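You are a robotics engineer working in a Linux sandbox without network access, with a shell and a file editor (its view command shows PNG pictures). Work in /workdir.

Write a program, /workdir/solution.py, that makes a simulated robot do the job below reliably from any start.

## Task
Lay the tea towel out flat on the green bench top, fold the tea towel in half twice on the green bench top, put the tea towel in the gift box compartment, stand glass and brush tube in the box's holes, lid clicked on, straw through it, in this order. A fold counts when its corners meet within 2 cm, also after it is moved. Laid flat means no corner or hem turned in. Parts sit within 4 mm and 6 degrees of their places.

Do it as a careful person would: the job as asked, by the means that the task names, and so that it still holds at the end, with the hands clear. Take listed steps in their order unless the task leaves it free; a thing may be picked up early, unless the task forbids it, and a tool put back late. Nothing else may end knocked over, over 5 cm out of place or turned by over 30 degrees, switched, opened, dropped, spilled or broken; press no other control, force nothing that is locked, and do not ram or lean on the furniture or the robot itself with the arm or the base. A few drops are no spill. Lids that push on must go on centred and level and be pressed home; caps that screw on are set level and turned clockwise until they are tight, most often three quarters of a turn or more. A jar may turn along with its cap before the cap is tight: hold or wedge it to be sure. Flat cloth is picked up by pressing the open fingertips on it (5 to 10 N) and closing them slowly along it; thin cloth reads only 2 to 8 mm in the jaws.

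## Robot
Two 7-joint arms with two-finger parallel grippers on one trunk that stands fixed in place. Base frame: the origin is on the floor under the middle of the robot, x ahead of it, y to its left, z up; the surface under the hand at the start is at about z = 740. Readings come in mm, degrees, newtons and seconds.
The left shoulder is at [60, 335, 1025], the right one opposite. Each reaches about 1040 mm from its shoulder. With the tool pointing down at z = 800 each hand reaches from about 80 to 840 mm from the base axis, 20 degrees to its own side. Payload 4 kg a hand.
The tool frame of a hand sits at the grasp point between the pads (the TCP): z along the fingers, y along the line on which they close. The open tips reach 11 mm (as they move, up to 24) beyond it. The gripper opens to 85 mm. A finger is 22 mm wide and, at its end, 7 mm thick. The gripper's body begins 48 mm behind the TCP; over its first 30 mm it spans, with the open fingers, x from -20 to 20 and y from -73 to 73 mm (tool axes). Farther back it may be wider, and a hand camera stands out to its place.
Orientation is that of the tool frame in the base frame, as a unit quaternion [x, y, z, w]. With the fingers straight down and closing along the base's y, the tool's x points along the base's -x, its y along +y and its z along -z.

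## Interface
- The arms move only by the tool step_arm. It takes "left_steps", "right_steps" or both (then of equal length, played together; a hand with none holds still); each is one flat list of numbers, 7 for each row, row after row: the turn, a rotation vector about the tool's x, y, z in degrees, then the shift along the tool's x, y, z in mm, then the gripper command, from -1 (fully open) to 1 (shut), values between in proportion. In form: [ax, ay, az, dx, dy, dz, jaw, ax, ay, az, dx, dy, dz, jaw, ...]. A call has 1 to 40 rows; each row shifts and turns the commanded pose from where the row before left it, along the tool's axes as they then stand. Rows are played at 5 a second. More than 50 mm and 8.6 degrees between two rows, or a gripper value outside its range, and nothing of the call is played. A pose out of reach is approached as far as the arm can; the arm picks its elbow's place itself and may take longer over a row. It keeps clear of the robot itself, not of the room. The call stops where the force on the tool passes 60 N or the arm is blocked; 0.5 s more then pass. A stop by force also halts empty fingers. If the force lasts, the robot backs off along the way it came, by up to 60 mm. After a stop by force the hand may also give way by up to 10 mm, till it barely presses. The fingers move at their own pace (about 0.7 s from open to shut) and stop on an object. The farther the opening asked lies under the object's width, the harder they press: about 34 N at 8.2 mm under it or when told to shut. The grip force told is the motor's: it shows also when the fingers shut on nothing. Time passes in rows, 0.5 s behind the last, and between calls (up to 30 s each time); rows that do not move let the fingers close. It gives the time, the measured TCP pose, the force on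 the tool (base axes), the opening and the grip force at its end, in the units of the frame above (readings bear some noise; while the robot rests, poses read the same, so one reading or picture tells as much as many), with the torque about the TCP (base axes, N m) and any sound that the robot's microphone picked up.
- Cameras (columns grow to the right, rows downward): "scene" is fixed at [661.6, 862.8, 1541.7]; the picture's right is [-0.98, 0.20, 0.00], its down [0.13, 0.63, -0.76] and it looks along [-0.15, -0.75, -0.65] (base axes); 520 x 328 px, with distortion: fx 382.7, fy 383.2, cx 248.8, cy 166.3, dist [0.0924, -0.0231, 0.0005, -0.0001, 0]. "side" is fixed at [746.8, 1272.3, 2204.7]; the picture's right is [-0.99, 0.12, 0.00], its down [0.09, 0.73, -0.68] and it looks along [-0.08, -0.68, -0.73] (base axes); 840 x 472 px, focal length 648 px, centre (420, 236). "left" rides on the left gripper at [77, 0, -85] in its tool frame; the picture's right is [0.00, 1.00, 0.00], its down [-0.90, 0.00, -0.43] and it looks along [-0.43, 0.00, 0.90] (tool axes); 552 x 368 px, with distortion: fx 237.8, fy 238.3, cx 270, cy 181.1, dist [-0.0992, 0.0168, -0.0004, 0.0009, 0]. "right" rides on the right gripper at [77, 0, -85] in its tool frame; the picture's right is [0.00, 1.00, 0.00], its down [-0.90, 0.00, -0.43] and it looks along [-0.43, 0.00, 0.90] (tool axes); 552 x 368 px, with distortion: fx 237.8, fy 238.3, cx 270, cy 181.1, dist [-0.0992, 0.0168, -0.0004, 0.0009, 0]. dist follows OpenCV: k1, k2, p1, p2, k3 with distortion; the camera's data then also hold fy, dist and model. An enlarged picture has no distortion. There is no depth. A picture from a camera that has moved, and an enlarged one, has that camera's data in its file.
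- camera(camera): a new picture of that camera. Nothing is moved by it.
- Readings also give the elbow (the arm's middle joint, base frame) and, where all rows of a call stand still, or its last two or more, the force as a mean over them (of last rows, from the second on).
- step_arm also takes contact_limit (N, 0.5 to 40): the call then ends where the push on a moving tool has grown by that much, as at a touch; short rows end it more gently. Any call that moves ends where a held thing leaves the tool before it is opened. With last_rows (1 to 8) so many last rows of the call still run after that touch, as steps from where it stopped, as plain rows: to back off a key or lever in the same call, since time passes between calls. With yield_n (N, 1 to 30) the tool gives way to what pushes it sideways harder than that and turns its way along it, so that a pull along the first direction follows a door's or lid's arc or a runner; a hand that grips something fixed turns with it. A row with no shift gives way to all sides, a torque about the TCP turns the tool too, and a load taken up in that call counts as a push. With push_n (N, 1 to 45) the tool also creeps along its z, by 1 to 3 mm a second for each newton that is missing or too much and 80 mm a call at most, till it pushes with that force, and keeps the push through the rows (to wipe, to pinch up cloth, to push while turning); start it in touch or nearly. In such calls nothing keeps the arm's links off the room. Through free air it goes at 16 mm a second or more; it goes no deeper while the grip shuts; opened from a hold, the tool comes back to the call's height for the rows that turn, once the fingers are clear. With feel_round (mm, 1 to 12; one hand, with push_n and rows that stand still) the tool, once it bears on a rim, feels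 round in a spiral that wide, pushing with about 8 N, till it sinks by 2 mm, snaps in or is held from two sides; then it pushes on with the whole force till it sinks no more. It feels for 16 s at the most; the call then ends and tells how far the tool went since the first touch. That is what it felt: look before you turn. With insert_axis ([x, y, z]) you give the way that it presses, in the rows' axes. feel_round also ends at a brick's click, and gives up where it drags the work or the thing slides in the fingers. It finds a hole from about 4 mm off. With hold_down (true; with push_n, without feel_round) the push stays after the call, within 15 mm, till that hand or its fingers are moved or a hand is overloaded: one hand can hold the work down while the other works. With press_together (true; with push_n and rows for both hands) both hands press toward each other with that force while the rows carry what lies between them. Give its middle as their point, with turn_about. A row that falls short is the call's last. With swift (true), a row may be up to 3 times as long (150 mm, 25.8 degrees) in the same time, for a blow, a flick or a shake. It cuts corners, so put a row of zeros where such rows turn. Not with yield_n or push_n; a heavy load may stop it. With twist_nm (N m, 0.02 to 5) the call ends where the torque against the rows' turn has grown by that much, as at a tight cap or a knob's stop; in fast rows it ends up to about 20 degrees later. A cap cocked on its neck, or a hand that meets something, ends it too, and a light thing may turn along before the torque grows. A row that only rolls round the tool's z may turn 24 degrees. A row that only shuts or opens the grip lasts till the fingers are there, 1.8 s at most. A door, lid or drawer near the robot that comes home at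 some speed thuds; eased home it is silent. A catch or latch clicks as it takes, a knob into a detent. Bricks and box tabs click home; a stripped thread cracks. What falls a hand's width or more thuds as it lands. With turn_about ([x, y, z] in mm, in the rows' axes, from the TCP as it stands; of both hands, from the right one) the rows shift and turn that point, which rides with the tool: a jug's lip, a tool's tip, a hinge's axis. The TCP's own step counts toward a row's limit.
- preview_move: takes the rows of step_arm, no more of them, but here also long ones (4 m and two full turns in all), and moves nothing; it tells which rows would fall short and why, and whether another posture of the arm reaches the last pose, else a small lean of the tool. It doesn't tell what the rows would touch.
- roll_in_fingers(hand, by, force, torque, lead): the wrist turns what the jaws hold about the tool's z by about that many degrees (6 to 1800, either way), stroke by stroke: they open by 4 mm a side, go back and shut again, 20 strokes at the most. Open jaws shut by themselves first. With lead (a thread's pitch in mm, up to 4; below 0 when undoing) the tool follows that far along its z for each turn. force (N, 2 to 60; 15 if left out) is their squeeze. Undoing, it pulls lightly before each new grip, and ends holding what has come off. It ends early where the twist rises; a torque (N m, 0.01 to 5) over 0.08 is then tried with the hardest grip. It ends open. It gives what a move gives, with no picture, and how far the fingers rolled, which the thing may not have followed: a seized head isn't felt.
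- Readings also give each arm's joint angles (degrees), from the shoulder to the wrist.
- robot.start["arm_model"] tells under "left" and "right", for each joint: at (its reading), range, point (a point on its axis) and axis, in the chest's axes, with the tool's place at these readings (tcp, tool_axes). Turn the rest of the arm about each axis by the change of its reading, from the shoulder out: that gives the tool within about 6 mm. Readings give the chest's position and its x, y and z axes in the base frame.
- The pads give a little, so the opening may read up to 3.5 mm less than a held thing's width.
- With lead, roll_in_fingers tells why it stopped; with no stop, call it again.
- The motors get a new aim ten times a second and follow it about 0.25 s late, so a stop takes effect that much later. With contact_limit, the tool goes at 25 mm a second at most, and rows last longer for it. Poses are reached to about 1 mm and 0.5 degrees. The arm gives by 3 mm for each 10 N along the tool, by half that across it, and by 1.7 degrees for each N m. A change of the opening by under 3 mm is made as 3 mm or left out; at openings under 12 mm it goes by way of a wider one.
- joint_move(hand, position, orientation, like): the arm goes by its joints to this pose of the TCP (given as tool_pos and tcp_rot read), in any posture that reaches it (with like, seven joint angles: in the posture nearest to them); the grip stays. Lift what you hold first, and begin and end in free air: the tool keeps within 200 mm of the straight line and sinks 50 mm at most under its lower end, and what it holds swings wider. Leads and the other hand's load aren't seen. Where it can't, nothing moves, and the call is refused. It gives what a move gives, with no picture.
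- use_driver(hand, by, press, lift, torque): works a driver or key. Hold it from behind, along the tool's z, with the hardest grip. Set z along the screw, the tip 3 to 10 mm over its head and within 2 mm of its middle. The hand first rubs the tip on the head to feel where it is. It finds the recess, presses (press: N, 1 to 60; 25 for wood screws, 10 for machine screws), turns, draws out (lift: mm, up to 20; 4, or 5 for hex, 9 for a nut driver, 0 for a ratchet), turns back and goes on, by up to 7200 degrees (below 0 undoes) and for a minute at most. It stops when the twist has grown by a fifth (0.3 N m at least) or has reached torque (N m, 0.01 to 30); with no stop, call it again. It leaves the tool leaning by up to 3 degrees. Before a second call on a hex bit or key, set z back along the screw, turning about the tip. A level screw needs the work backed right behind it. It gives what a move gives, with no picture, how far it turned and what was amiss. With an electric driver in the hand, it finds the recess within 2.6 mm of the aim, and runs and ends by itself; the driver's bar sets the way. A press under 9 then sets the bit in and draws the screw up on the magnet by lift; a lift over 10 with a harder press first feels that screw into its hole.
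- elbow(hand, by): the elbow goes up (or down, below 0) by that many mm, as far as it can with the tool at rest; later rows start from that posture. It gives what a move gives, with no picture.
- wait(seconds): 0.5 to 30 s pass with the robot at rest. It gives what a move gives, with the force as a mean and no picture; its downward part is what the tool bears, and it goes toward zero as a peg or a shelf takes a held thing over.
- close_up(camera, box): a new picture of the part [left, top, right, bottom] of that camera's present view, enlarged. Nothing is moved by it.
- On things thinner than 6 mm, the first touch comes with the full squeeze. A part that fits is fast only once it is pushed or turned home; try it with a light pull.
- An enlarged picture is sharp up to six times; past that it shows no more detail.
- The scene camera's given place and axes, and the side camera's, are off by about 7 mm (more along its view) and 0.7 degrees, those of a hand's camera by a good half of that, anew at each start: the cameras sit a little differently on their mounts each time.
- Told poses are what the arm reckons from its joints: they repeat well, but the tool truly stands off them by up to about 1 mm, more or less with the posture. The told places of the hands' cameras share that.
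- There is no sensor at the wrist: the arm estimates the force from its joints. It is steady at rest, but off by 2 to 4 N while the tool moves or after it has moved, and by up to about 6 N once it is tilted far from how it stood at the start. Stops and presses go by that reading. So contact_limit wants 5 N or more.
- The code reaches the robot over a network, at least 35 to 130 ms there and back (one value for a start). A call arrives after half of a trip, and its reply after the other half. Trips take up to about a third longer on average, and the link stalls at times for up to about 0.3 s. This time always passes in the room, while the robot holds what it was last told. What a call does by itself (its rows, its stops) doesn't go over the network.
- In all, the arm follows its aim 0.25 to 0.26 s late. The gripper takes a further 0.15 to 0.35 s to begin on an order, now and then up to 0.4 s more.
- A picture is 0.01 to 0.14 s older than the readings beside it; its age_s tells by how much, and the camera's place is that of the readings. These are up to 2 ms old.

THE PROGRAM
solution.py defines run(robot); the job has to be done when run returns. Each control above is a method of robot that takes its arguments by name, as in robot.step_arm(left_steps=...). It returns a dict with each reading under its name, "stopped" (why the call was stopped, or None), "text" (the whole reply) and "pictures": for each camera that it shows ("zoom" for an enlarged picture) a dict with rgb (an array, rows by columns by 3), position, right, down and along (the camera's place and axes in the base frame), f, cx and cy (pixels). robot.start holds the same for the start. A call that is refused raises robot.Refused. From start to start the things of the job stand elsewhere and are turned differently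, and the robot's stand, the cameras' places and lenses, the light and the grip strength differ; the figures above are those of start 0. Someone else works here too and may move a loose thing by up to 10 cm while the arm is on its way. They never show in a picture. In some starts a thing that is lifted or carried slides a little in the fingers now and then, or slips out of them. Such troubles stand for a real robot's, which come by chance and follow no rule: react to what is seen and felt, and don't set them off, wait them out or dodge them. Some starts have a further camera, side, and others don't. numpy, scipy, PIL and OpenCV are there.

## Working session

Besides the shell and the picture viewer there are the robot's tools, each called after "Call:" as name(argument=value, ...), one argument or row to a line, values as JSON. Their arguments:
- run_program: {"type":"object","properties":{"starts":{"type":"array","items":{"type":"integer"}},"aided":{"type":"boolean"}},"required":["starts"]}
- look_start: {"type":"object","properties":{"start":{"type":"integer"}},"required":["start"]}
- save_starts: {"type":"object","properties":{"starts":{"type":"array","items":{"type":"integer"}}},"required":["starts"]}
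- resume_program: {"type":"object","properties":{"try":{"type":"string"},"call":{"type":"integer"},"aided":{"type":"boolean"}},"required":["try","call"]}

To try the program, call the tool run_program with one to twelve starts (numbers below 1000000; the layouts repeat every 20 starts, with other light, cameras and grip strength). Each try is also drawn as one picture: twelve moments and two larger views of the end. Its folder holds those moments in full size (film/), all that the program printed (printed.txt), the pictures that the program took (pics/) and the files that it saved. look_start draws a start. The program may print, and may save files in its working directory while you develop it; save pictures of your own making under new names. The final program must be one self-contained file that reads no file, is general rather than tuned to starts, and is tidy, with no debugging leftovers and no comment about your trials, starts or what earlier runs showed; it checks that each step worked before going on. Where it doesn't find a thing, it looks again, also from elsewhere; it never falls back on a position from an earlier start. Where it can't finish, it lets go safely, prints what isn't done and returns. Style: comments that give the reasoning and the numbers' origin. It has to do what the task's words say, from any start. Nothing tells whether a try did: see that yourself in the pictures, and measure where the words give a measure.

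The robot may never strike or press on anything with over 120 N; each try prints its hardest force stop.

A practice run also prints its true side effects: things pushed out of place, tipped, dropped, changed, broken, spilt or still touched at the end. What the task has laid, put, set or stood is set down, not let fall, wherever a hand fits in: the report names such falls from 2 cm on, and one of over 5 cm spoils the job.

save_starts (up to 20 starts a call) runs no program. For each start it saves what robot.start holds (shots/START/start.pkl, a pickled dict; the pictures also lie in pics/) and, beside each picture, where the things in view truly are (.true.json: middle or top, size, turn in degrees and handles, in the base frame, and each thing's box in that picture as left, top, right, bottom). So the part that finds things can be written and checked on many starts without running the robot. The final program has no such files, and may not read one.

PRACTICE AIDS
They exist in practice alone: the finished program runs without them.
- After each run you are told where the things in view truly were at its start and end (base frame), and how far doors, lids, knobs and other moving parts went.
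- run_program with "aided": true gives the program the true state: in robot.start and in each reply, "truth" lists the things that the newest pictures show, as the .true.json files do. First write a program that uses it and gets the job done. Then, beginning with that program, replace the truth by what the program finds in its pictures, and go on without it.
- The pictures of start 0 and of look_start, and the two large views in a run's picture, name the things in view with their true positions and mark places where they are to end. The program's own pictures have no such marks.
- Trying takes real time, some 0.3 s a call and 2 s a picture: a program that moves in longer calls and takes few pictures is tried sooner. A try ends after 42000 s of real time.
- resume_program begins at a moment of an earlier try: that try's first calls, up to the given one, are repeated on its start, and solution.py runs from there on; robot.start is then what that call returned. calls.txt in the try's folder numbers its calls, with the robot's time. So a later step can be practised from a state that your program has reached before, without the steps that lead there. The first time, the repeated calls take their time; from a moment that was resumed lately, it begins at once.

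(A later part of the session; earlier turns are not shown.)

Call:
run_program(
  starts=[402,403,404,405,406,408,410,413,415,417,418,419],
  aided=true,
)

```text
start 402: the program ran to its end; ended at 445 s after 225 calls; force stops 0; side effects: none; picture: runs/029_start402/film.png
truly, at the start (base frame, mm): tea towel middle [441.0, 440.0, 765.0], its own corners [[537.0, 543.0, 748.0], [520.0, 448.0, 742.0], [348.0, 357.0, 741.0], [417.0, 487.0, 788.0]], 19% lying open; green bench top top [630.0, 280.0, 740.0], turned 90.0 degrees; gift box compartment top [649.0, 101.0, 744.0], turned 43.0 degrees; gift box middle [623.0, 77.0, 760.0], turned 43.0 degrees; gift glass middle [305.0, 35.0, 801.0], turned 87.0 degrees; short steel straw middle [301.0, -35.0, 822.0], turned 87.0 degrees; green brush tube middle [298.0, -91.0, 801.0], turned 87.0 degrees; dark gift lid middle [309.0, 117.0, 753.0], turned 87.0 degrees; narrow parts tray middle [304.0, 17.0, 754.0], turned -93.0 degrees
truly, at the end (base frame, mm): tea towel middle [651.0, 96.0, 748.0], its own corners [[527.0, 117.0, 756.0], [529.0, 116.0, 750.0], [530.0, 110.0, 749.0], [529.0, 107.0, 745.0]], 26% lying open; green bench top top [630.0, 280.0, 740.0], turned 90.0 degrees; gift box compartment top [649.0, 101.0, 744.0], turned 43.0 degrees; gift box middle [623.0, 77.0, 760.0], turned 43.0 degrees; gift glass middle [608.0, -68.0, 800.0], turned 102.0 degrees; short steel straw middle [608.0, -68.0, 826.0], turned 110.0 degrees; green brush tube middle [553.0, -10.0, 800.0], turned 100.0 degrees; dark gift lid middle [609.0, -68.0, 857.0], turned 114.0 degrees
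The gift box is packed.

start 403: the program ran to its end; ended at 1028 s after 415 calls; force stops 0; side effects: none; picture: runs/029_start403/film.png
truly, at the start (base frame, mm): tea towel middle [375.0, 412.0, 762.0], its own corners [[497.0, 489.0, 753.0], [481.0, 415.0, 741.0], [270.0, 330.0, 741.0], [430.0, 448.0, 788.0]], 24% lying open; green bench top top [630.0, 230.0, 740.0], turned 90.0 degrees; gift box compartment top [601.0, 103.0, 744.0], turned 103.0 degrees; gift box middle [609.0, 68.0, 760.0], turned 103.0 degrees; gift glass middle [291.0, -44.0, 801.0], turned 90.0 degrees; short steel straw middle [291.0, -114.0, 822.0], turned 90.0 degrees; green brush tube middle [291.0, -170.0, 801.0], turned 90.0 degrees; dark gift lid middle [291.0, 38.0, 753.0], turned 90.0 degrees; narrow parts tray middle [291.0, -62.0, 754.0], turned -90.0 degrees
truly, at the end (base frame, mm): tea towel middle [446.0, 534.0, 744.0], its own corners [[563.0, 304.0, 765.0], [300.0, 336.0, 741.0], [331.0, 769.0, 741.0], [553.0, 694.0, 748.0]], 89% lying open; green bench top top [630.0, 230.0, 740.0], turned 90.0 degrees; gift box compartment top [601.0, 103.0, 744.0], turned 103.0 degrees; gift box middle [609.0, 68.0, 760.0], turned 103.0 degrees; gift glass middle [291.0, -44.0, 801.0], turned 90.0 degrees; short steel straw middle [291.0, -114.0, 822.0], turned 90.0 degrees; green brush tube middle [291.0, -170.0, 801.0], turned 90.0 degrees; dark gift lid middle [291.0, 38.0, 753.0], turned 90.0 degrees
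Stopped, as the towel does not lie flat. Not done: the towel, folded twice, in the box; the glass in its hole; the brush tube in its hole; the lid on the glass; the straw through the lid.

start 404: the program ran to its end; ended at 509 s after 246 calls; force stops 0; side effects: none; picture: runs/029_start404/film.png
truly, at the start (base frame, mm): tea towel middle [502.0, 482.0, 760.0], its own corners [[609.0, 583.0, 765.0], [577.0, 494.0, 743.0], [408.0, 396.0, 741.0], [581.0, 525.0, 775.0]], 22% lying open; green bench top top [680.0, 280.0, 740.0], turned 90.0 degrees; gift box compartment top [653.0, -5.0, 744.0], turned -71.0 degrees; gift box middle [641.0, 29.0, 760.0], turned -71.0 degrees; gift glass middle [366.0, -46.0, 801.0], turned 89.0 degrees; short steel straw middle [365.0, -117.0, 822.0], turned 89.0 degrees; green brush tube middle [364.0, -172.0, 801.0], turned 89.0 degrees; dark gift lid middle [368.0, 35.0, 753.0], turned 89.0 degrees; narrow parts tray middle [366.0, -64.0, 754.0], turned -91.0 degrees
truly, at the end (base frame, mm): tea towel middle [657.0, 13.0, 749.0], its own corners [[532.0, 45.0, 747.0], [529.0, 45.0, 745.0], [545.0, 40.0, 752.0], [542.0, 40.0, 751.0]], 27% lying open; green bench top top [680.0, 280.0, 740.0], turned 90.0 degrees; gift box compartment top [653.0, -5.0, 744.0], turned -71.0 degrees; gift box middle [641.0, 29.0, 760.0], turned -71.0 degrees; gift glass middle [515.0, 102.0, 800.0], turned 101.0 degrees; short steel straw middle [516.0, 102.0, 826.0], turned 101.0 degrees; green brush tube middle [591.0, 128.0, 800.0], turned 100.0 degrees; dark gift lid middle [515.0, 102.0, 857.0], turned 101.0 degrees; narrow parts tray middle [367.0, -65.0, 754.0], turned -91.0 degrees
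The gift box is packed.

start 405: the program ran to its end; ended at 539 s after 272 calls; force stops 0; side effects: none; picture: runs/029_start405/film.png
truly, at the start (base frame, mm): tea towel middle [401.0, 485.0, 760.0], its own corners [[481.0, 603.0, 755.0], [504.0, 536.0, 747.0], [357.0, 334.0, 741.0], [393.0, 563.0, 741.0]], 23% lying open; green bench top top [630.0, 280.0, 740.0], turned 90.0 degrees; gift box compartment top [575.0, -30.0, 744.0], turned -92.0 degrees; gift box middle [576.0, 6.0, 760.0], turned -92.0 degrees; gift glass middle [306.0, -34.0, 801.0], turned 86.0 degrees; short steel straw middle [301.0, -104.0, 822.0], turned 86.0 degrees; green brush tube middle [297.0, -160.0, 801.0], turned 86.0 degrees; dark gift lid middle [312.0, 47.0, 753.0], turned 86.0 degrees; narrow parts tray middle [305.0, -52.0, 754.0], turned -94.0 degrees
truly, at the end (base frame, mm): tea towel middle [585.0, -24.0, 748.0], its own corners [[489.0, 47.0, 753.0], [490.0, 49.0, 753.0], [484.0, 53.0, 747.0], [484.0, 56.0, 745.0]], 27% lying open; green bench top top [630.0, 280.0, 740.0], turned 90.0 degrees; gift box compartment top [576.0, -31.0, 744.0], turned -93.0 degrees; gift box middle [577.0, 5.0, 760.0], turned -93.0 degrees; gift glass middle [488.0, 119.0, 800.0], turned 100.0 degrees; short steel straw middle [489.0, 118.0, 826.0], turned 100.0 degrees; green brush tube middle [568.0, 115.0, 800.0], turned 100.0 degrees; dark gift lid middle [488.0, 119.0, 855.0], turned 100.0 degrees; narrow parts tray middle [307.0, -52.0, 754.0], turned -95.0 degrees
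The gift box is packed.

start 406: the program ran to its end; ended at 1017 s after 427 calls; force stops 1, the hardest at 60 N; side effects: none; picture: runs/029_start406/film.png
truly, at the start (base frame, mm): tea towel middle [412.0, 457.0, 762.0], its own corners [[502.0, 554.0, 743.0], [498.0, 468.0, 741.0], [312.0, 367.0, 741.0], [459.0, 485.0, 771.0]], 22% lying open; green bench top top [630.0, 280.0, 740.0], turned 90.0 degrees; gift box compartment top [581.0, 8.0, 744.0], turned -64.0 degrees; gift box middle [565.0, 40.0, 760.0], turned -64.0 degrees; gift glass middle [302.0, -25.0, 801.0], turned 91.0 degrees; short steel straw middle [303.0, -95.0, 822.0], turned 91.0 degrees; green brush tube middle [303.0, -151.0, 801.0], turned 91.0 degrees; dark gift lid middle [301.0, 57.0, 753.0], turned 91.0 degrees; narrow parts tray middle [302.0, -43.0, 754.0], turned -89.0 degrees
truly, at the end (base frame, mm): tea towel middle [449.0, 611.0, 761.0], its own corners [[501.0, 664.0, 741.0], [488.0, 675.0, 752.0], [374.0, 585.0, 744.0], [346.0, 506.0, 745.0]], 27% lying open; green bench top top [630.0, 280.0, 740.0], turned 90.0 degrees; gift box compartment top [469.0, 175.0, 744.0], turned -126.0 degrees; gift box middle [490.0, 204.0, 760.0], turned -126.0 degrees; gift glass middle [294.0, -24.0, 801.0], turned 93.0 degrees; short steel straw middle [298.0, -94.0, 822.0], turned 94.0 degrees; green brush tube middle [302.0, -150.0, 801.0], turned 94.0 degrees; dark gift lid middle [290.0, 58.0, 753.0], turned 93.0 degrees
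Stopped, as the arm does not reach its aim. Not done: the towel, folded twice, in the box; the glass in its hole; the brush tube in its hole; the lid on the glass; the straw through the lid.

start 408: the program ran to its end; ended at 651 s after 296 calls; force stops 0; side effects: none; picture: runs/029_start408/film.png
truly, at the start (base frame, mm): tea towel middle [455.0, 444.0, 768.0], its own corners [[553.0, 548.0, 760.0], [540.0, 455.0, 747.0], [389.0, 351.0, 741.0], [433.0, 521.0, 775.0]], 18% lying open; green bench top top [630.0, 230.0, 740.0], turned 90.0 degrees; gift box compartment top [709.0, 21.0, 744.0], turned 11.0 degrees; gift box middle [674.0, 14.0, 760.0], turned 11.0 degrees; gift glass middle [317.0, -59.0, 801.0], turned 91.0 degrees; short steel straw middle [318.0, -129.0, 822.0], turned 91.0 degrees; green brush tube middle [319.0, -185.0, 801.0], turned 91.0 degrees; dark gift lid middle [315.0, 23.0, 753.0], turned 91.0 degrees; narrow parts tray middle [317.0, -77.0, 754.0], turned -89.0 degrees
truly, at the end (base frame, mm): tea towel middle [706.0, 18.0, 748.0], its own corners [[610.0, 95.0, 756.0], [611.0, 90.0, 745.0], [612.0, 95.0, 760.0], [614.0, 99.0, 755.0]], 26% lying open; green bench top top [630.0, 230.0, 740.0], turned 90.0 degrees; gift box compartment top [710.0, 21.0, 744.0], turned 11.0 degrees; gift box middle [675.0, 14.0, 760.0], turned 11.0 degrees; gift glass middle [586.0, -101.0, 800.0], turned 101.0 degrees; short steel straw middle [587.0, -101.0, 826.0], turned 103.0 degrees; green brush tube middle [570.0, -22.0, 800.0], turned 101.0 degrees; dark gift lid middle [586.0, -101.0, 855.0], turned 103.0 degrees
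The gift box is packed.

start 410: the program ran to its end; ended at 1208 s after 532 calls; force stops 0; side effects: none; picture: runs/029_start410/film.png
truly, at the start (base frame, mm): tea towel middle [373.0, 376.0, 764.0], its own corners [[433.0, 502.0, 755.0], [477.0, 387.0, 741.0], [287.0, 290.0, 741.0], [412.0, 370.0, 763.0]], 21% lying open; green bench top top [630.0, 230.0, 740.0], turned 90.0 degrees; gift box compartment top [537.0, -181.0, 744.0], turned -94.0 degrees; gift box middle [539.0, -145.0, 760.0], turned -94.0 degrees; gift glass middle [303.0, -33.0, 801.0], turned 92.0 degrees; short steel straw middle [305.0, -103.0, 822.0], turned 92.0 degrees; green brush tube middle [307.0, -158.0, 801.0], turned 92.0 degrees; dark gift lid middle [300.0, 49.0, 753.0], turned 92.0 degrees; narrow parts tray middle [303.0, -51.0, 754.0], turned -88.0 degrees
truly, at the end (base frame, mm): tea towel middle [549.0, -167.0, 748.0], its own corners [[459.0, -93.0, 755.0], [461.0, -93.0, 754.0], [449.0, -88.0, 752.0], [450.0, -84.0, 745.0]], 27% lying open; green bench top top [630.0, 230.0, 740.0], turned 90.0 degrees; gift box compartment top [537.0, -181.0, 744.0], turned -94.0 degrees; gift box middle [539.0, -145.0, 760.0], turned -94.0 degrees; gift glass middle [453.0, -28.0, 800.0], turned 94.0 degrees; short steel straw middle [453.0, -28.0, 826.0], turned 92.0 degrees; green brush tube middle [533.0, -35.0, 800.0], turned 89.0 degrees; dark gift lid middle [453.0, -28.0, 855.0], turned 100.0 degrees; narrow parts tray middle [290.0, -84.0, 754.0], turned -85.0 degrees
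The gift box is packed.

start 413: the program ran to its end; ended at 885 s after 388 calls; force stops 0; side effects: none; picture: runs/029_start413/film.png
truly, at the start (base frame, mm): tea towel middle [399.0, 420.0, 763.0], its own corners [[456.0, 535.0, 741.0], [484.0, 442.0, 741.0], [306.0, 312.0, 742.0], [442.0, 477.0, 784.0]], 22% lying open; green bench top top [630.0, 280.0, 740.0], turned 90.0 degrees; gift box compartment top [566.0, 19.0, 744.0], turned -104.0 degrees; gift box middle [575.0, 54.0, 760.0], turned -104.0 degrees; gift glass middle [313.0, 25.0, 801.0], turned 92.0 degrees; short steel straw middle [315.0, -45.0, 822.0], turned 92.0 degrees; green brush tube middle [316.0, -101.0, 801.0], turned 92.0 degrees; dark gift lid middle [311.0, 107.0, 753.0], turned 92.0 degrees; narrow parts tray middle [314.0, 7.0, 754.0], turned -88.0 degrees
truly, at the end (base frame, mm): tea towel middle [578.0, 26.0, 749.0], its own corners [[497.0, 121.0, 752.0], [496.0, 124.0, 745.0], [499.0, 117.0, 755.0], [498.0, 119.0, 754.0]], 26% lying open; green bench top top [630.0, 280.0, 740.0], turned 90.0 degrees; gift box compartment top [567.0, 17.0, 744.0], turned -104.0 degrees; gift box middle [576.0, 52.0, 760.0], turned -104.0 degrees; gift glass middle [512.0, 182.0, 800.0], turned 98.0 degrees; short steel straw middle [512.0, 183.0, 826.0], turned 100.0 degrees; green brush tube middle [588.0, 162.0, 800.0], turned 100.0 degrees; dark gift lid middle [512.0, 182.0, 857.0], turned 101.0 degrees; narrow parts tray middle [313.0, 7.0, 754.0], turned -88.0 degrees
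The gift box is packed.

start 415: the program ran to its end; ended at 422 s after 224 calls; force stops 0; side effects: none; picture: runs/029_start415/film.png
truly, at the start (base frame, mm): tea towel middle [411.0, 395.0, 761.0], its own corners [[540.0, 489.0, 760.0], [531.0, 405.0, 741.0], [334.0, 366.0, 741.0], [347.0, 464.0, 744.0]], 24% lying open; green bench top top [630.0, 230.0, 740.0], turned 90.0 degrees; gift box compartment top [587.0, 130.0, 744.0], turned 92.0 degrees; gift box middle [588.0, 94.0, 760.0], turned 92.0 degrees; gift glass middle [339.0, -64.0, 801.0], turned 90.0 degrees; short steel straw middle [340.0, -134.0, 822.0], turned 90.0 degrees; green brush tube middle [340.0, -190.0, 801.0], turned 90.0 degrees; dark gift lid middle [339.0, 18.0, 753.0], turned 90.0 degrees; narrow parts tray middle [339.0, -82.0, 754.0], turned -90.0 degrees
truly, at the end (base frame, mm): tea towel middle [596.0, 148.0, 748.0], its own corners [[485.0, 212.0, 747.0], [488.0, 210.0, 749.0], [491.0, 211.0, 750.0], [500.0, 212.0, 753.0]], 26% lying open; green bench top top [630.0, 230.0, 740.0], turned 90.0 degrees; gift box compartment top [587.0, 130.0, 744.0], turned 92.0 degrees; gift box middle [588.0, 94.0, 760.0], turned 92.0 degrees; gift glass middle [685.0, -14.0, 800.0], turned 135.0 degrees; short steel straw middle [684.0, -14.0, 827.0], turned 146.0 degrees; green brush tube middle [605.0, -16.0, 800.0], turned 101.0 degrees; dark gift lid middle [685.0, -14.0, 855.0], turned 146.0 degrees
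The gift box is packed.

start 417: the program ran to its end; ended at 409 s after 218 calls; force stops 0; side effects: none; picture: runs/029_start417/film.png
truly, at the start (base frame, mm): tea towel middle [469.0, 459.0, 764.0], its own corners [[600.0, 538.0, 751.0], [566.0, 437.0, 741.0], [380.0, 459.0, 742.0], [510.0, 503.0, 779.0]], 21% lying open; green bench top top [630.0, 230.0, 740.0], turned 90.0 degrees; gift box compartment top [573.0, -38.0, 744.0], turned -80.0 degrees; gift box middle [567.0, -2.0, 760.0], turned -80.0 degrees; gift glass middle [304.0, -61.0, 801.0], turned 94.0 degrees; short steel straw middle [309.0, -131.0, 822.0], turned 94.0 degrees; green brush tube middle [313.0, -187.0, 801.0], turned 94.0 degrees; dark gift lid middle [298.0, 21.0, 753.0], turned 94.0 degrees; narrow parts tray middle [305.0, -79.0, 754.0], turned -86.0 degrees
truly, at the end (base frame, mm): tea towel middle [580.0, -23.0, 750.0], its own corners [[465.0, 21.0, 749.0], [469.0, 21.0, 750.0], [464.0, 32.0, 747.0], [467.0, 28.0, 748.0]], 26% lying open; green bench top top [630.0, 230.0, 740.0], turned 90.0 degrees; gift box compartment top [573.0, -37.0, 744.0], turned -80.0 degrees; gift box middle [567.0, -2.0, 760.0], turned -80.0 degrees; gift glass middle [456.0, 91.0, 800.0], turned 100.0 degrees; short steel straw middle [457.0, 91.0, 826.0], turned 100.0 degrees; green brush tube middle [534.0, 104.0, 800.0], turned 100.0 degrees; dark gift lid middle [456.0, 91.0, 857.0], turned 100.0 degrees; narrow parts tray middle [306.0, -79.0, 754.0], turned -86.0 degrees
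The gift box is packed.

start 418: the program ran to its end; ended at 416 s after 214 calls; force stops 0; side effects: none; picture: runs/029_start418/film.png
truly, at the start (base frame, mm): tea towel middle [416.0, 418.0, 765.0], its own corners [[504.0, 533.0, 752.0], [496.0, 435.0, 746.0], [323.0, 329.0, 741.0], [435.0, 455.0, 775.0]], 19% lying open; green bench top top [630.0, 230.0, 740.0], turned 90.0 degrees; gift box compartment top [581.0, -46.0, 744.0], turned -68.0 degrees; gift box middle [568.0, -12.0, 760.0], turned -68.0 degrees; gift glass middle [300.0, -26.0, 801.0], turned 93.0 degrees; short steel straw middle [304.0, -96.0, 822.0], turned 93.0 degrees; green brush tube middle [307.0, -152.0, 801.0], turned 93.0 degrees; dark gift lid middle [295.0, 56.0, 753.0], turned 93.0 degrees; narrow parts tray middle [301.0, -44.0, 754.0], turned -87.0 degrees
truly, at the end (base frame, mm): tea towel middle [587.0, -28.0, 747.0], its own corners [[469.0, -7.0, 751.0], [474.0, -7.0, 754.0], [460.0, -2.0, 745.0], [465.0, -6.0, 747.0]], 27% lying open; green bench top top [630.0, 230.0, 740.0], turned 90.0 degrees; gift box compartment top [581.0, -46.0, 744.0], turned -68.0 degrees; gift box middle [568.0, -12.0, 760.0], turned -68.0 degrees; gift glass middle [437.0, 53.0, 800.0], turned 103.0 degrees; short steel straw middle [438.0, 52.0, 826.0], turned 100.0 degrees; green brush tube middle [512.0, 83.0, 800.0], turned 100.0 degrees; dark gift lid middle [438.0, 52.0, 857.0], turned 100.0 degrees; narrow parts tray middle [301.0, -44.0, 754.0], turned -87.0 degrees
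The gift box is packed.

start 419: the program ran to its end; ended at 566 s after 275 calls; force stops 0; side effects: none; picture: runs/029_start419/film.png
truly, at the start (base frame, mm): tea towel middle [481.0, 544.0, 763.0], its own corners [[607.0, 624.0, 750.0], [598.0, 544.0, 741.0], [359.0, 498.0, 741.0], [539.0, 574.0, 787.0]], 24% lying open; green bench top top [630.0, 330.0, 740.0], turned 90.0 degrees; gift box compartment top [578.0, 47.0, 744.0], turned -87.0 degrees; gift box middle [576.0, 83.0, 760.0], turned -87.0 degrees; gift glass middle [304.0, 44.0, 801.0], turned 87.0 degrees; short steel straw middle [301.0, -26.0, 822.0], turned 87.0 degrees; green brush tube middle [298.0, -82.0, 801.0], turned 87.0 degrees; dark gift lid middle [309.0, 126.0, 753.0], turned 87.0 degrees; narrow parts tray middle [304.0, 26.0, 754.0], turned -93.0 degrees
truly, at the end (base frame, mm): tea towel middle [595.0, 56.0, 750.0], its own corners [[483.0, 130.0, 745.0], [486.0, 123.0, 748.0], [498.0, 123.0, 753.0], [503.0, 122.0, 754.0]], 26% lying open; green bench top top [630.0, 330.0, 740.0], turned 90.0 degrees; gift box compartment top [577.0, 47.0, 744.0], turned -87.0 degrees; gift box middle [576.0, 83.0, 760.0], turned -87.0 degrees; gift glass middle [475.0, 188.0, 800.0], turned 101.0 degrees; short steel straw middle [475.0, 187.0, 826.0], turned 101.0 degrees; green brush tube middle [555.0, 193.0, 800.0], turned 105.0 degrees; dark gift lid middle [475.0, 188.0, 857.0], turned 100.0 degrees; narrow parts tray middle [304.0, 26.0, 754.0], turned -93.0 degrees
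The gift box is packed.
```

```bash
cd /workdir; cp -r f f029; for s in 402 404 405 408 415 417 418 419; do echo "== $s"; grep -E "^(LONG|SLANT|STATE|FOLD|BOX|FAILED|FINAL|DONE|LOST|CRASH|  SHORT|  STOP|  UNW|  SLIP|  SET)" runs/029_start$s/log.txt | cut -c1-135; done
```

```text
== 402
STATE 0.2 patches [0, 0, 0, 56] sides [71, 171, 149, 292] skew -48  0 0 None
LONG 416 [523.1, 430.3]
STATE 0.4 patches [0, 0, 173, 0] sides [151, 381, 67, 410] skew 127  0 1 None
LONG 459 [451.6, 425.9]
SLANT -0.2
STATE 1.0 patches [398, 423, 540, 128] sides [292, 435, 282, 423] skew 23  0 0 0
STATE 1.0 patches [461, 432, 542, 544] sides [295, 435, 297, 415] skew 19 ironed 0 0 0
FOLD1 445 158 [429, 147, 444, 149] patches [571, 576] [[-1.0, -2.0, -11.0], [1.0, 9.0, 7.0]]
FOLD2 223 152 patch 571 ['max', 19, 'xy', 16, [[8, -2, 12], [2, -4, 2], [-2, 2, 3], [-8, 2, 1]]]
BOX ['max', 15, 'xy', 10, [[-2, 4, 16], [0, 4, 10], [1, -2, 9], [0, -6, 5]]]
DONE 440.5 real 2562
FINAL 15
== 404
STATE 0.2 patches [0, 429, 0, 222] sides [107, 155, 194, 251] skew -80  0 0 None
LONG 485 [388.9, 451.5]
SLANT 0.5
STATE 0.9 patches [330, 573, 479, 213] sides [270, 433, 291, 393] skew -33  0 0 3
LONG 466 [494.6, 394.4]
STATE 0.6 patches [555, 0, 49, 0] sides [146, 453, 91, 451] skew 77  0 0 None
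LONG 468 [483.7, 398.6]
SLANT -0.4
STATE 1.0 patches [353, 589, 495, 402] sides [282, 437, 294, 432] skew 4  0 0 0
STATE 1.0 patches [465, 591, 481, 452] sides [288, 437, 295, 434] skew 8 ironed 0 0 0
FOLD1 445 155 [440, 125, 438, 147] patches [643, 585] [[1.0, -2.0, -2.0], [2.0, 0.0, 2.0]]
FOLD2 220 151 patch 497 ['max', 23, 'xy', 10, [[6, 2, 5], [0, -6, 22], [-3, 3, 1], [-4, 1, 3]]]
BOX ['max', 17, 'xy', 16, [[-4, 2, 7], [-8, 2, 5], [8, -2, 12], [4, -2, 11]]]
DONE 505.5 real 3506
FINAL 18
== 405
STATE 0.2 patches [315, 438, 6, 11] sides [229, 209, 187, 97] skew -105  0 0 None
LONG 478 [470.0, 367.9]
SLANT 0.3
STATE 0.9 patches [213, 558, 495, 0] sides [273, 433, 277, 414] skew -36  0 0 3
LONG 469 [498.4, 362.7]
SLANT -0.3
STATE 1.0 patches [573, 483, 465, 396] sides [295, 435, 289, 430] skew 8  0 0 0
  SHORT [('left', array([313.1, 569.8, 810.1]), array([592., 670., 809., 134.,   0.,   0.,   0.]), [-175.3, -67.1, -88.4, 121.6, -68.9,
FAILED the arm does not reach its aim ['lay_flat', 'iron', 'move']
STATE 1.0 patches [596, 472, 447, 409] sides [297, 435, 291, 435] skew 11  0 0 None
STATE 1.0 patches [600, 483, 443, 465] sides [297, 433, 295, 432] skew 1 ironed 0 0 None
FOLD1 443 155 [431, 146, 440, 146] patches [477, 490] [[0.0, -2.0, 2.0], [0.0, 1.0, -2.0]]
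FOLD2 222 149 patch 634 ['max', 15, 'xy', 6, [[-2, 0, 1], [-2, 1, 3], [4, 0, 5], [0, -2, 16]]]
BOX ['max', 14, 'xy', 11, [[2, -5, 13], [4, -2, 13], [-2, 1, 7], [-3, 5, 5]]]
  STOP stopped in row 3 (left hand): it sank and bears again, or is held from two sides; the commanded pose is now the measured one
DONE 535.0 real 3065
FINAL 13
== 408
STATE 0.2 patches [0, 0, 2, 119] sides [63, 179, 171, 232] skew -74  0 0 None
  UNWIND right [-107.6, -23.7, -132.0, 86.9, -17.5, 77.4, 21.8]
LONG 507 [442.6, 372.8]
  STOP stopped in row 10 (right hand): the held thing left the tool; the commanded pose is now the measured one
SLANT -0.4
STATE 1.0 patches [513, 549, 600, 378] sides [285, 435, 293, 421] skew 34  0 0 0
STATE 1.0 patches [486, 562, 589, 391] sides [283, 433, 294, 420] skew 32 ironed 0 0 0
STATE 1.0 patches [364, 562, 589, 315] sides [294, 436, 294, 411] skew 17  1 0 None
STATE 1.0 patches [405, 582, 589, 326] sides [295, 436, 294, 421] skew 12 ironed 1 0 None
LONG 495 [400.3, 419.5]
SLANT 0.0
STATE 0.9 patches [389, 436, 470, 486] sides [262, 433, 293, 407] skew 22  0 0 0
STATE 0.9 patches [0, 429, 465, 162] sides [232, 434, 279, 423] skew 19  1 0 None
LONG 492 [490.0, 363.5]
SLANT -0.4
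STATE 1.0 patches [234, 569, 526, 101] sides [280, 438, 279, 426] skew 19  0 0 0
STATE 1.0 patches [391, 571, 528, 452] sides [292, 438, 298, 435] skew 8 ironed 0 0 0
FOLD1 447 154 [438, 144, 447, 147] patches [641, 589] [[-2.0, -3.0, -8.0], [2.0, 5.0, 1.0]]
FOLD2 222 150 patch 576 ['max', 11, 'xy', 10, [[-1, 1, 8], [-4, 3, 2], [1, -1, 10], [3, -4, 6]]]
BOX ['max', 16, 'xy', 9, [[-2, 1, 16], [0, -5, 5], [0, 1, 20], [2, 4, 15]]]
DONE 647.3 real 4627
FINAL 16
== 415
STATE 0.2 patches [0, 0, 306, 245] sides [169, 202, 86, 244] skew 109  0 0 None
LONG 421 [473.9, 455.3]
STATE 0.3 patches [0, 0, 200, 0] sides [114, 400, 77, 406] skew 21  0 1 None
LONG 463 [504.0, 388.8]
SLANT -0.2
STATE 1.0 patches [297, 504, 463, 427] sides [288, 436, 284, 420] skew 9  0 0 0
STATE 1.0 patches [486, 483, 452, 513] sides [294, 436, 289, 431] skew 3 ironed 0 0 0
FOLD1 445 153 [434, 146, 440, 143] patches [553, 450] [[-3.0, -6.0, 0.0], [1.0, 8.0, 7.0]]
FOLD2 220 151 patch 720 ['max', 18, 'xy', 16, [[6, -3, 9], [2, -4, 3], [-1, 2, 2], [-7, 6, 1]]]
BOX ['max', 16, 'xy', 15, [[-6, 0, 7], [-3, -2, 9], [0, 0, 10], [9, 0, 13]]]
  SHORT [('left', array([686.4, -15. , 926.1]), array([687., -16., 940., 151.,  15.,  -9.,  26.]), [28.9, 49.7, 0.8, 54.0, -1.1, 59.6, 
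DONE 420.0 real 2517
FINAL 16
== 417
STATE 0.2 patches [0, 0, 0, 38] sides [132, 226, 122, 187] skew 64  0 0 None
LONG 507 [432.9, 365.3]
SLANT -0.6
STATE 1.0 patches [294, 535, 526, 339] sides [274, 436, 288, 427] skew 20  0 0 0
STATE 1.0 patches [472, 562, 537, 443] sides [291, 438, 295, 436] skew 9 ironed 0 0 0
FOLD1 446 154 [437, 146, 446, 147] patches [657, 582] [[-2.0, 4.0, 0.0], [-1.0, -5.0, -2.0]]
FOLD2 217 151 patch 499 ['max', 6, 'xy', 5, [[2, 0, 4], [-1, 2, 3], [0, -2, 6], [-1, 0, 5]]]
BOX ['max', 12, 'xy', 11, [[-1, -4, 9], [3, -4, 10], [-2, 6, 7], [0, 2, 8]]]
DONE 405.4 real 2597
FINAL 12
== 418
STATE 0.2 patches [0, 0, 0, 101] sides [28, 233, 122, 281] skew -83  0 0 None
LONG 491 [354.6, 465.5]
SLANT -0.4
STATE 1.0 patches [0, 558, 585, 420] sides [295, 435, 291, 417] skew 8  0 0 0
STATE 1.0 patches [416, 560, 582, 459] sides [295, 436, 295, 427] skew 8 ironed 0 0 0
FOLD1 441 155 [429, 147, 438, 146] patches [621, 582] [[0.0, -4.0, -3.0], [3.0, 5.0, 5.0]]
FOLD2 220 151 patch 510 ['max', 13, 'xy', 10, [[-2, 1, 2], [-6, 2, 1], [4, 0, 9], [2, -2, 5]]]
BOX ['max', 18, 'xy', 16, [[2, -2, 11], [7, -2, 14], [-8, 4, 5], [-2, 0, 7]]]
DONE 412.4 real 2640
FINAL 17
== 419
STATE 0.2 patches [0, 495, 0, 18] sides [85, 165, 205, 269] skew -85  0 0 None
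LONG 491 [324.2, 504.9]
SLANT -0.3
STATE 0.9 patches [0, 481, 441, 252] sides [277, 435, 287, 409] skew 30  0 0 0
LONG 504 [379.6, 424.1]
SLANT -0.3
STATE 1.0 patches [0, 501, 558, 213] sides [297, 438, 264, 412] skew 32  0 0 0
STATE 1.0 patches [495, 533, 567, 263] sides [293, 440, 266, 438] skew 28 ironed 0 0 0
LONG 485 [398.5, 433.5]
SLANT -0.4
STATE 1.0 patches [247, 418, 438, 123] sides [290, 436, 280, 438] skew 28  0 0 0
STATE 1.0 patches [542, 407, 441, 416] sides [294, 437, 291, 438] skew 16 ironed 0 0 0
FOLD1 447 152 [437, 128, 446, 150] patches [542, 492] [[0.0, -3.0, -7.0], [2.0, 5.0, 2.0]]
FOLD2 225 153 patch 627 ['max', 25, 'xy', 16, [[8, -2, 20], [5, -4, 18], [-5, 3, 4], [-7, 4, 1]]]
BOX ['max', 23, 'xy', 22, [[-10, 6, 5], [-7, -2, 8], [6, -2, 13], [10, -2, 14]]]
DONE 562.6 real 4236
FINAL 23
```

```bash
cd /workdir; for s in 403 406 410 413; do echo "== $s"; grep -E "^(LONG|SLANT|STATE|FOLD|BOX|FAILED|FINAL|DONE|LOST|CRASH|  SHORT|  STOP|  UNW|  SLIP|  SET)|^LOOK.*state" runs/029_start$s/log.txt | sed -E 's/^LOOK ([0-9]+) state.*/s\1/; s/patches //; s/sides //' | awk '/^s[0-9]/{printf "%s ",$0;next}{print}' | cut -c1-150; done
```

```text
== 403
s11 STATE 0.2 [0, 468, 0, 0] [92, 170, 205, 263] skew -49  0 0 None
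LONG 490 [478.5, 370.8]
SLANT -0.5
s14 STATE 1.0 [182, 522, 481, 220] [288, 433, 276, 418] skew 28  0 0 0
s15 STATE 1.0 [425, 531, 508, 245] [291, 433, 277, 433] skew 23 ironed 0 0 0
LONG 477 [424.5, 421.6]
SLANT -0.2
s18 STATE 0.9 [0, 490, 443, 229] [276, 433, 275, 412] skew 42  0 0 0
  STOP stopped in row 4 (left hand): the held thing left the tool; the commanded pose is now the measured one
LONG 515 [455.5, 354.4]
SLANT -0.4
s21 STATE 1.0 [216, 555, 542, 103] [273, 433, 279, 429] skew 30  0 0 0
LONG 485 [409.8, 422.9]
SLANT -0.3
s24 STATE 0.9 [0, 495, 441, 137] [282, 435, 261, 420] skew 26  0 0 0
LONG 509 [450.5, 364.0]
SLANT -0.4
s27 STATE 1.0 [180, 535, 551, 92] [274, 435, 277, 427] skew 27  0 0 0
LONG 495 [480.1, 364.3]
SLANT 0.5
s30 STATE 0.9 [153, 578, 351, 252] [278, 429, 252, 401] skew -65  0 0 3
LONG 492 [523.2, 345.2]
  STOP stopped in row 10 (right hand): the held thing left the tool; the commanded pose is now the measured one
SLANT 0.3
s33 STATE 0.9 [344, 497, 202, 103] [279, 417, 280, 405] skew -51  0 0 3
s34 STATE 0.9 [0, 526, 254, 90] [257, 420, 272, 423] skew -57  1 0 None
LONG 430 [510.6, 421.2]
s36 STATE 0.4 [407, 279, 519, 114] [141, 286, 204, 461] skew -71  0 1 None
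LONG 393 [522.2, 457.3]
s38 STATE 0.4 [0, 315, 150, 0] [185, 375, 171, 284] skew 145  0 2 None
s39 STATE 0.3 [0, 243, 0, 0] [186, 185, 128, 221] skew 48  0 0 None
LONG 0 [716.3, 800.2]
s41 STATE 0.3 [4, 0, 0, 236] [172, 152, 171, 239] skew -87  0 1 None
LONG 333 [469.8, 575.5]
  UNWIND left [131.3, -70.8, 131.9, 35.5, 49.3, 65.0, -31.7]
s43 STATE 0.3 [0, 0, 47, 47] [85, 312, 34, 362] skew 48  0 2 None
s44 STATE 0.2 [227, 0, 0, 0] [166, 197, 98, 197] skew 71  0 0 None
LONG 496 [430.0, 393.6]
SLANT -0.3
s47 STATE 0.9 [234, 0, 553, 139] [277, 400, 275, 417] skew 69  0 0 0
LONG 505 [337.5, 468.2]
SLANT -0.3
s50 STATE 0.9 [297, 456, 443, 0] [283, 437, 231, 426] skew 46  0 0 0
LONG 513 [341.9, 448.1]
SLANT -0.4
s53 STATE 1.0 [330, 558, 569, 135] [288, 435, 276, 432] skew 26  0 0 0
s54 STATE 1.0 [479, 551, 560, 216] [294, 427, 280, 439] skew 25 ironed 0 0 0
LONG 490 [424.6, 406.6]
SLANT -0.2
FAILED the towel does not lie flat ['lay_flat']
LOST Traceback (most recent call last):
== 406
s11 STATE 0.2 [0, 468, 0, 13] [76, 177, 166, 283] skew -40  0 0 None
LONG 442 [433.9, 458.5]
s13 STATE 0.3 [218, 564, 159, 371] [104, 447, 30, 421] skew -42  0 0 None
LONG 496 [431.4, 393.4]
SLANT 0.3
s16 STATE 0.9 [382, 459, 461, 243] [272, 436, 270, 412] skew -46  0 0 3
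s17 STATE 0.9 [13, 479, 465, 60] [248, 435, 263, 412] skew -36  1 0 None
LONG 505 [439.1, 376.9]
SLANT 0.4
s20 STATE 1.0 [384, 456, 470, 303] [276, 433, 259, 428] skew -27  0 0 3
s21 STATE 1.0 [114, 472, 461, 285] [266, 436, 261, 438] skew -30  1 0 None
s22 STATE 1.0 [578, 468, 445, 468] [294, 432, 277, 441] skew -21 ironed 1 0 None
s23 STATE 1.0 [560, 517, 465, 67] [295, 436, 270, 418] skew -9  2 0 None
LONG 468 [394.8, 458.2]
SLANT -0.3
s26 STATE 1.0 [258, 542, 515, 423] [279, 440, 289, 421] skew 7  0 0 0
s27 STATE 1.0 [263, 551, 551, 434] [296, 438, 291, 419] skew 2 ironed 0 0 0
s28 STATE 1.0 [258, 537, 571, 405] [279, 441, 292, 435] skew 4  1 0 None
s29 STATE 1.0 [254, 546, 562, 443] [277, 440, 294, 438] skew 2 ironed 1 0 None
  STOP stopped in row 11 (left hand): the held thing left the tool; the commanded pose is now the measured one
FAILED the towel slipped out of the fingers ['lay_flat', 'stretch', 'draw_out', 'lead']
s34 STATE 0.7 [132, 0, 537, 445] [293, 240, 294, 345] skew 86  0 0 None
  SHORT [('left', array([661.5, 221.5, 787.7]), array([661., 223., 768., 103.,   0.,   0.,  58.]), [-1.5, 58.8, -25.4, 64.9, 23.9, 62.0, 52.8])]
  SHORT [('left', array([662.9, 221.5, 774.2]), array([661., 223., 789., 103.,   0.,   0.,   0.]), [-1.4, 58.5, -25.2, 68.5, 26.3, 57.1, 49.9])]
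  STOP stopped in row 11 (left hand): the held thing left the tool; the commanded pose is now the measured one
  STOP stopped in row 6 (left hand): the held thing left the tool; the commanded pose is now the measured one
FAILED the towel could not be pinched ['lay_flat', 'stretch', 'take']
  STOP stopped in row 1 (left hand): the held thing left the tool; the commanded pose is now the measured one
s39 s40 STATE 0.6 [607, 0, 596, 456] [268, 250, 295, 282] skew 55  0 0 None
  STOP stopped in row 2 (left hand): the force on the tool passed its limit at 60 N (the readings are from after the stop); the commanded pose is now 
FAILED stopped in row 2 (left hand): the force on the tool passed its limit at 60 N (the readings are from after the stop); the commanded pose is now 
s45 s46 STATE 0.6 [609, 0, 616, 459] [264, 253, 297, 280] skew 55  0 0 None
  STOP stopped in row 10 (left hand): the held thing left the tool; the commanded pose is now the measured one
  STOP stopped in row 8 (left hand): the held thing left the tool; the commanded pose is now the measured one
  STOP stopped in row 3 (left hand): the held thing left the tool; the commanded pose is now the measured one
  STOP stopped in row 8 (left hand): the held thing left the tool; the commanded pose is now the measured one
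  STOP stopped in row 4 (left hand): the held thing left the tool; the commanded pose is now the measured one
FAILED the towel could not be pinched ['lay_flat', 'stretch', 'take']
s51 s52 STATE 0.6 [0, 0, 605, 463] [285, 152, 295, 329] skew 80  0 0 None
  SHORT [('right', array([312.3, 347.2, 978.2]), array([ 285.,  410.,  958., -138.,   22.,   20.,   85.]), [65.6, 50.1, -23.4, 48.5, 32.6, 68.4, -43.7
FAILED the arm does not reach its aim ['lay_flat', 'stretch', 'look', 'picture', 'hover', 'move']
s57 STATE 0.3 [0, 0, 132, 0] [101, 250, 143, 240] skew 82  0 0 None
  SHORT [('right', array([302.9, 352.2, 980.2]), array([ 285.,  410.,  958., -138.,   22.,   20.,   85.]), [66.6, 49.4, -23.1, 49.9, 33.2, 66.8, -45.2
FAILED the arm does not reach its aim ['lay_flat', 'stretch', 'look', 'picture', 'hover', 'move']
s62 STATE 0.3 [207, 0, 0, 96] [106, 195, 123, 275] skew -20  0 0 None
  SHORT [('right', array([301.4, 361.3, 972.4]), array([ 284.,  410.,  958., -138.,   22.,   20.,   85.]), [68.1, 50.5, -21.9, 49.2, 34.2, 66.0, -46.5
FAILED the arm does not reach its aim ['lay_flat', 'stretch', 'look', 'picture', 'hover', 'move']
s67 STATE 0.3 [0, 243, 0, 6] [116, 214, 187, 214] skew -37  0 0 None
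  SHORT [('right', array([295.9, 385. , 966.9]), array([ 285.,  411.,  958., -138.,   22.,   20.,   85.]), [70.3, 52.5, -20.8, 47.0, 36.1, 64.2, -48.6
FAILED the arm does not reach its aim ['lay_flat', 'stretch', 'look', 'picture', 'hover', 'move']
s72 STATE 0.3 [483, 0, 0, 0] [146, 153, 170, 204] skew 54  0 0 None
  SHORT [('right', array([294.3, 386.7, 964.5]), array([ 285.,  411.,  958., -138.,   22.,   20.,   85.]), [70.8, 52.7, -20.6, 47.1, 36.7, 64.1, -49.4
FAILED the arm does not reach its aim ['lay_flat', 'stretch', 'look', 'picture', 'hover', 'move']
s77 STATE 0.3 [189, 0, 0, 0] [147, 210, 96, 203] skew 17  0 0 None
  SHORT [('right', array([310.9, 336.9, 979.8]), array([ 284.,  411.,  958., -138.,   22.,   20.,   85.]), [65.7, 48.8, -21.5, 49.9, 29.9, 68.4, -42.0
FAILED the arm does not reach its aim ['lay_flat', 'stretch', 'look', 'picture', 'hover', 'move']
LOST Traceback (most recent call last):
== 410
s11 STATE 0.2 [0, 0, 276, 288] [70, 261, 117, 231] skew 81  0 0 None
LONG 448 [516.7, 348.6]
s13 STATE 0.4 [0, 0, 409, 409] [55, 457, 18, 471] skew 3  0 0 None
LONG 456 [359.8, 465.0]
s15 STATE 0.5 [0, 519, 0, 846] [161, 462, 62, 361] skew -46  0 0 None
  STOP stopped in row 9 (left hand): the held thing left the tool; the commanded pose is now the measured one
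FAILED the towel slipped out of the fingers ['lay_flat', 'stretch', 'draw_out', 'lead']
s20 STATE 0.4 [393, 87, 0, 0] [37, 455, 70, 439] skew 45  0 0 None
LONG 472 [429.1, 374.8]
SLANT -0.2
s23 STATE 1.0 [222, 382, 481, 209] [294, 430, 274, 405] skew 30  0 0 0
LONG 511 [437.2, 321.0]
SLANT -0.4
s26 STATE 1.0 [141, 454, 486, 438] [280, 435, 289, 429] skew 36  0 0 0
s27 STATE 1.0 [209, 465, 479, 418] [291, 433, 288, 423] skew 34 ironed 0 0 0
s28 STATE 1.0 [139, 454, 501, 213] [285, 435, 281, 420] skew 37  1 0 None
LONG 444 [460.2, 387.5]
s30 STATE 0.3 [0, 0, 150, 150] [38, 470, 28, 450] skew 10  0 0 None
LONG 436 [492.2, 375.4]
s32 STATE 0.4 [186, 526, 0, 0] [54, 426, 79, 439] skew -48  0 0 None
LONG 445 [439.8, 400.6]
s34 STATE 0.4 [0, 0, 409, 409] [62, 469, 19, 450] skew -19  0 0 None
LONG 448 [439.2, 396.2]
SLANT 0.5
s37 STATE 0.7 [362, 549, 0, 735] [289, 379, 186, 406] skew -66  0 0 3
s38 STATE 0.7 [342, 555, 0, 0] [283, 383, 181, 414] skew -61  1 0 None
LONG 492 [420.0, 355.9]
SLANT 0.2
s41 STATE 0.9 [0, 474, 333, 99] [265, 436, 266, 409] skew -67  0 0 3
LONG 444 [449.7, 392.4]
SLANT -0.5
s44 STATE 1.0 [164, 553, 580, 303] [274, 439, 291, 430] skew -8  0 0 0
s45 STATE 1.0 [414, 567, 587, 468] [294, 438, 295, 435] skew -4 ironed 0 0 0
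FOLD1 446 156 [435, 147, 443, 130] [591, 0] [[0.0, 2.0, -1.0], [12.0, -7.0, 14.0]]
FAILED the first fold is askew ['fold_once']
s51 STATE 0.5 [0, 549, 0, 0] [145, 442, 132, 433] skew -2  0 0 None
s52 STATE 0.3 [0, 418, 0, 0] [106, 208, 171, 223] skew -30  0 0 None
LONG 443 [431.4, 410.1]
s54 STATE 0.3 [0, 0, 456, 456] [104, 452, 20, 421] skew -38  0 0 None
LONG 457 [447.9, 378.7]
s56 STATE 0.5 [0, 452, 0, 0] [135, 478, 4, 443] skew -36  0 0 None
LONG 490 [474.4, 322.7]
SLANT 0.2
s59 STATE 1.0 [351, 445, 391, 272] [271, 439, 287, 395] skew -41  0 0 3
  SHORT [('left', array([298.7, 549.8, 766.7]), array([567., 637., 809., 143.,   0.,   0.,   0.]), [-175.4, -78.5, -85.5, 128.3, -78.5, 85.9, 71.0])]
FAILED the arm does not reach its aim ['lay_flat', 'iron', 'move']
s64 STATE 1.0 [380, 436, 317, 447] [286, 433, 285, 410] skew -20  0 0 None
s65 STATE 1.0 [537, 418, 375, 542] [284, 438, 291, 433] skew -19 ironed 0 0 None
FOLD1 448 154 [440, 138, 446, 147] [456, 531] [[-1.0, -1.0, -9.0], [1.0, -3.0, 1.0]]
FOLD2 223 153 patch 616 ['max', 29, 'xy', 16, [[0, 4, 1], [-2, 4, 2], [8, 2, 2], [-4, -10, 26]]]
BOX ['max', 17, 'xy', 14, [[4, -4, 15], [6, -4, 14], [-6, 2, 12], [-5, 6, 5]]]
DONE 1204.9 real 9203
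FINAL 17
== 413
s11 STATE 0.2 [0, 517, 218, 357] [83, 269, 58, 240] skew 6  0 0 None
LONG 495 [353.2, 461.9]
SLANT -0.4
s14 STATE 0.9 [265, 483, 465, 465] [266, 433, 293, 430] skew 39  0 0 0
s15 STATE 0.9 [207, 474, 468, 463] [265, 431, 293, 426] skew 35  1 0 None
LONG 504 [373.8, 430.5]
SLANT -0.4
s18 STATE 1.0 [153, 562, 519, 225] [292, 435, 269, 427] skew 39  0 0 0
LONG 476 [402.6, 442.3]
SLANT 0.3
s21 STATE 0.6 [135, 461, 0, 256] [266, 420, 110, 414] skew -167  0 0 3
LONG 434 [437.2, 467.4]
s23 STATE 0.4 [0, 0, 222, 222] [124, 457, 7, 387] skew -79  0 1 None
LONG 444 [408.0, 479.7]
s25 STATE 0.5 [0, 418, 391, 391] [196, 471, 9, 446] skew -33  0 0 None
LONG 491 [487.0, 366.2]
SLANT 0.4
s28 STATE 0.9 [252, 533, 15, 20] [275, 430, 255, 417] skew -48  0 0 3
LONG 460 [429.2, 439.7]
SLANT -0.4
s31 STATE 1.0 [479, 447, 407, 290] [284, 436, 283, 422] skew 4  0 0 0
s32 STATE 1.0 [522, 501, 337, 326] [285, 436, 282, 421] skew -13 ironed 0 0 0
LONG 471 [398.6, 452.0]
SLANT -0.3
s35 STATE 1.0 [355, 519, 501, 308] [280, 438, 286, 415] skew -2  0 0 0
s36 STATE 1.0 [495, 526, 524, 456] [292, 436, 295, 432] skew 2 ironed 0 0 0
FOLD1 447 153 [440, 125, 442, 147] [531, 537] [[0.0, -2.0, -10.0], [0.0, -1.0, 2.0]]
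FOLD2 219 150 patch 504 ['max', 27, 'xy', 14, [[2, 2, 9], [-6, -8, 28], [2, 3, 5], [1, 3, 7]]]
BOX ['max', 13, 'xy', 8, [[0, 1, 12], [-2, 4, 5], [2, -3, 15], [0, -1, 14]]]
DONE 881.8 real 6630
FINAL 13
```

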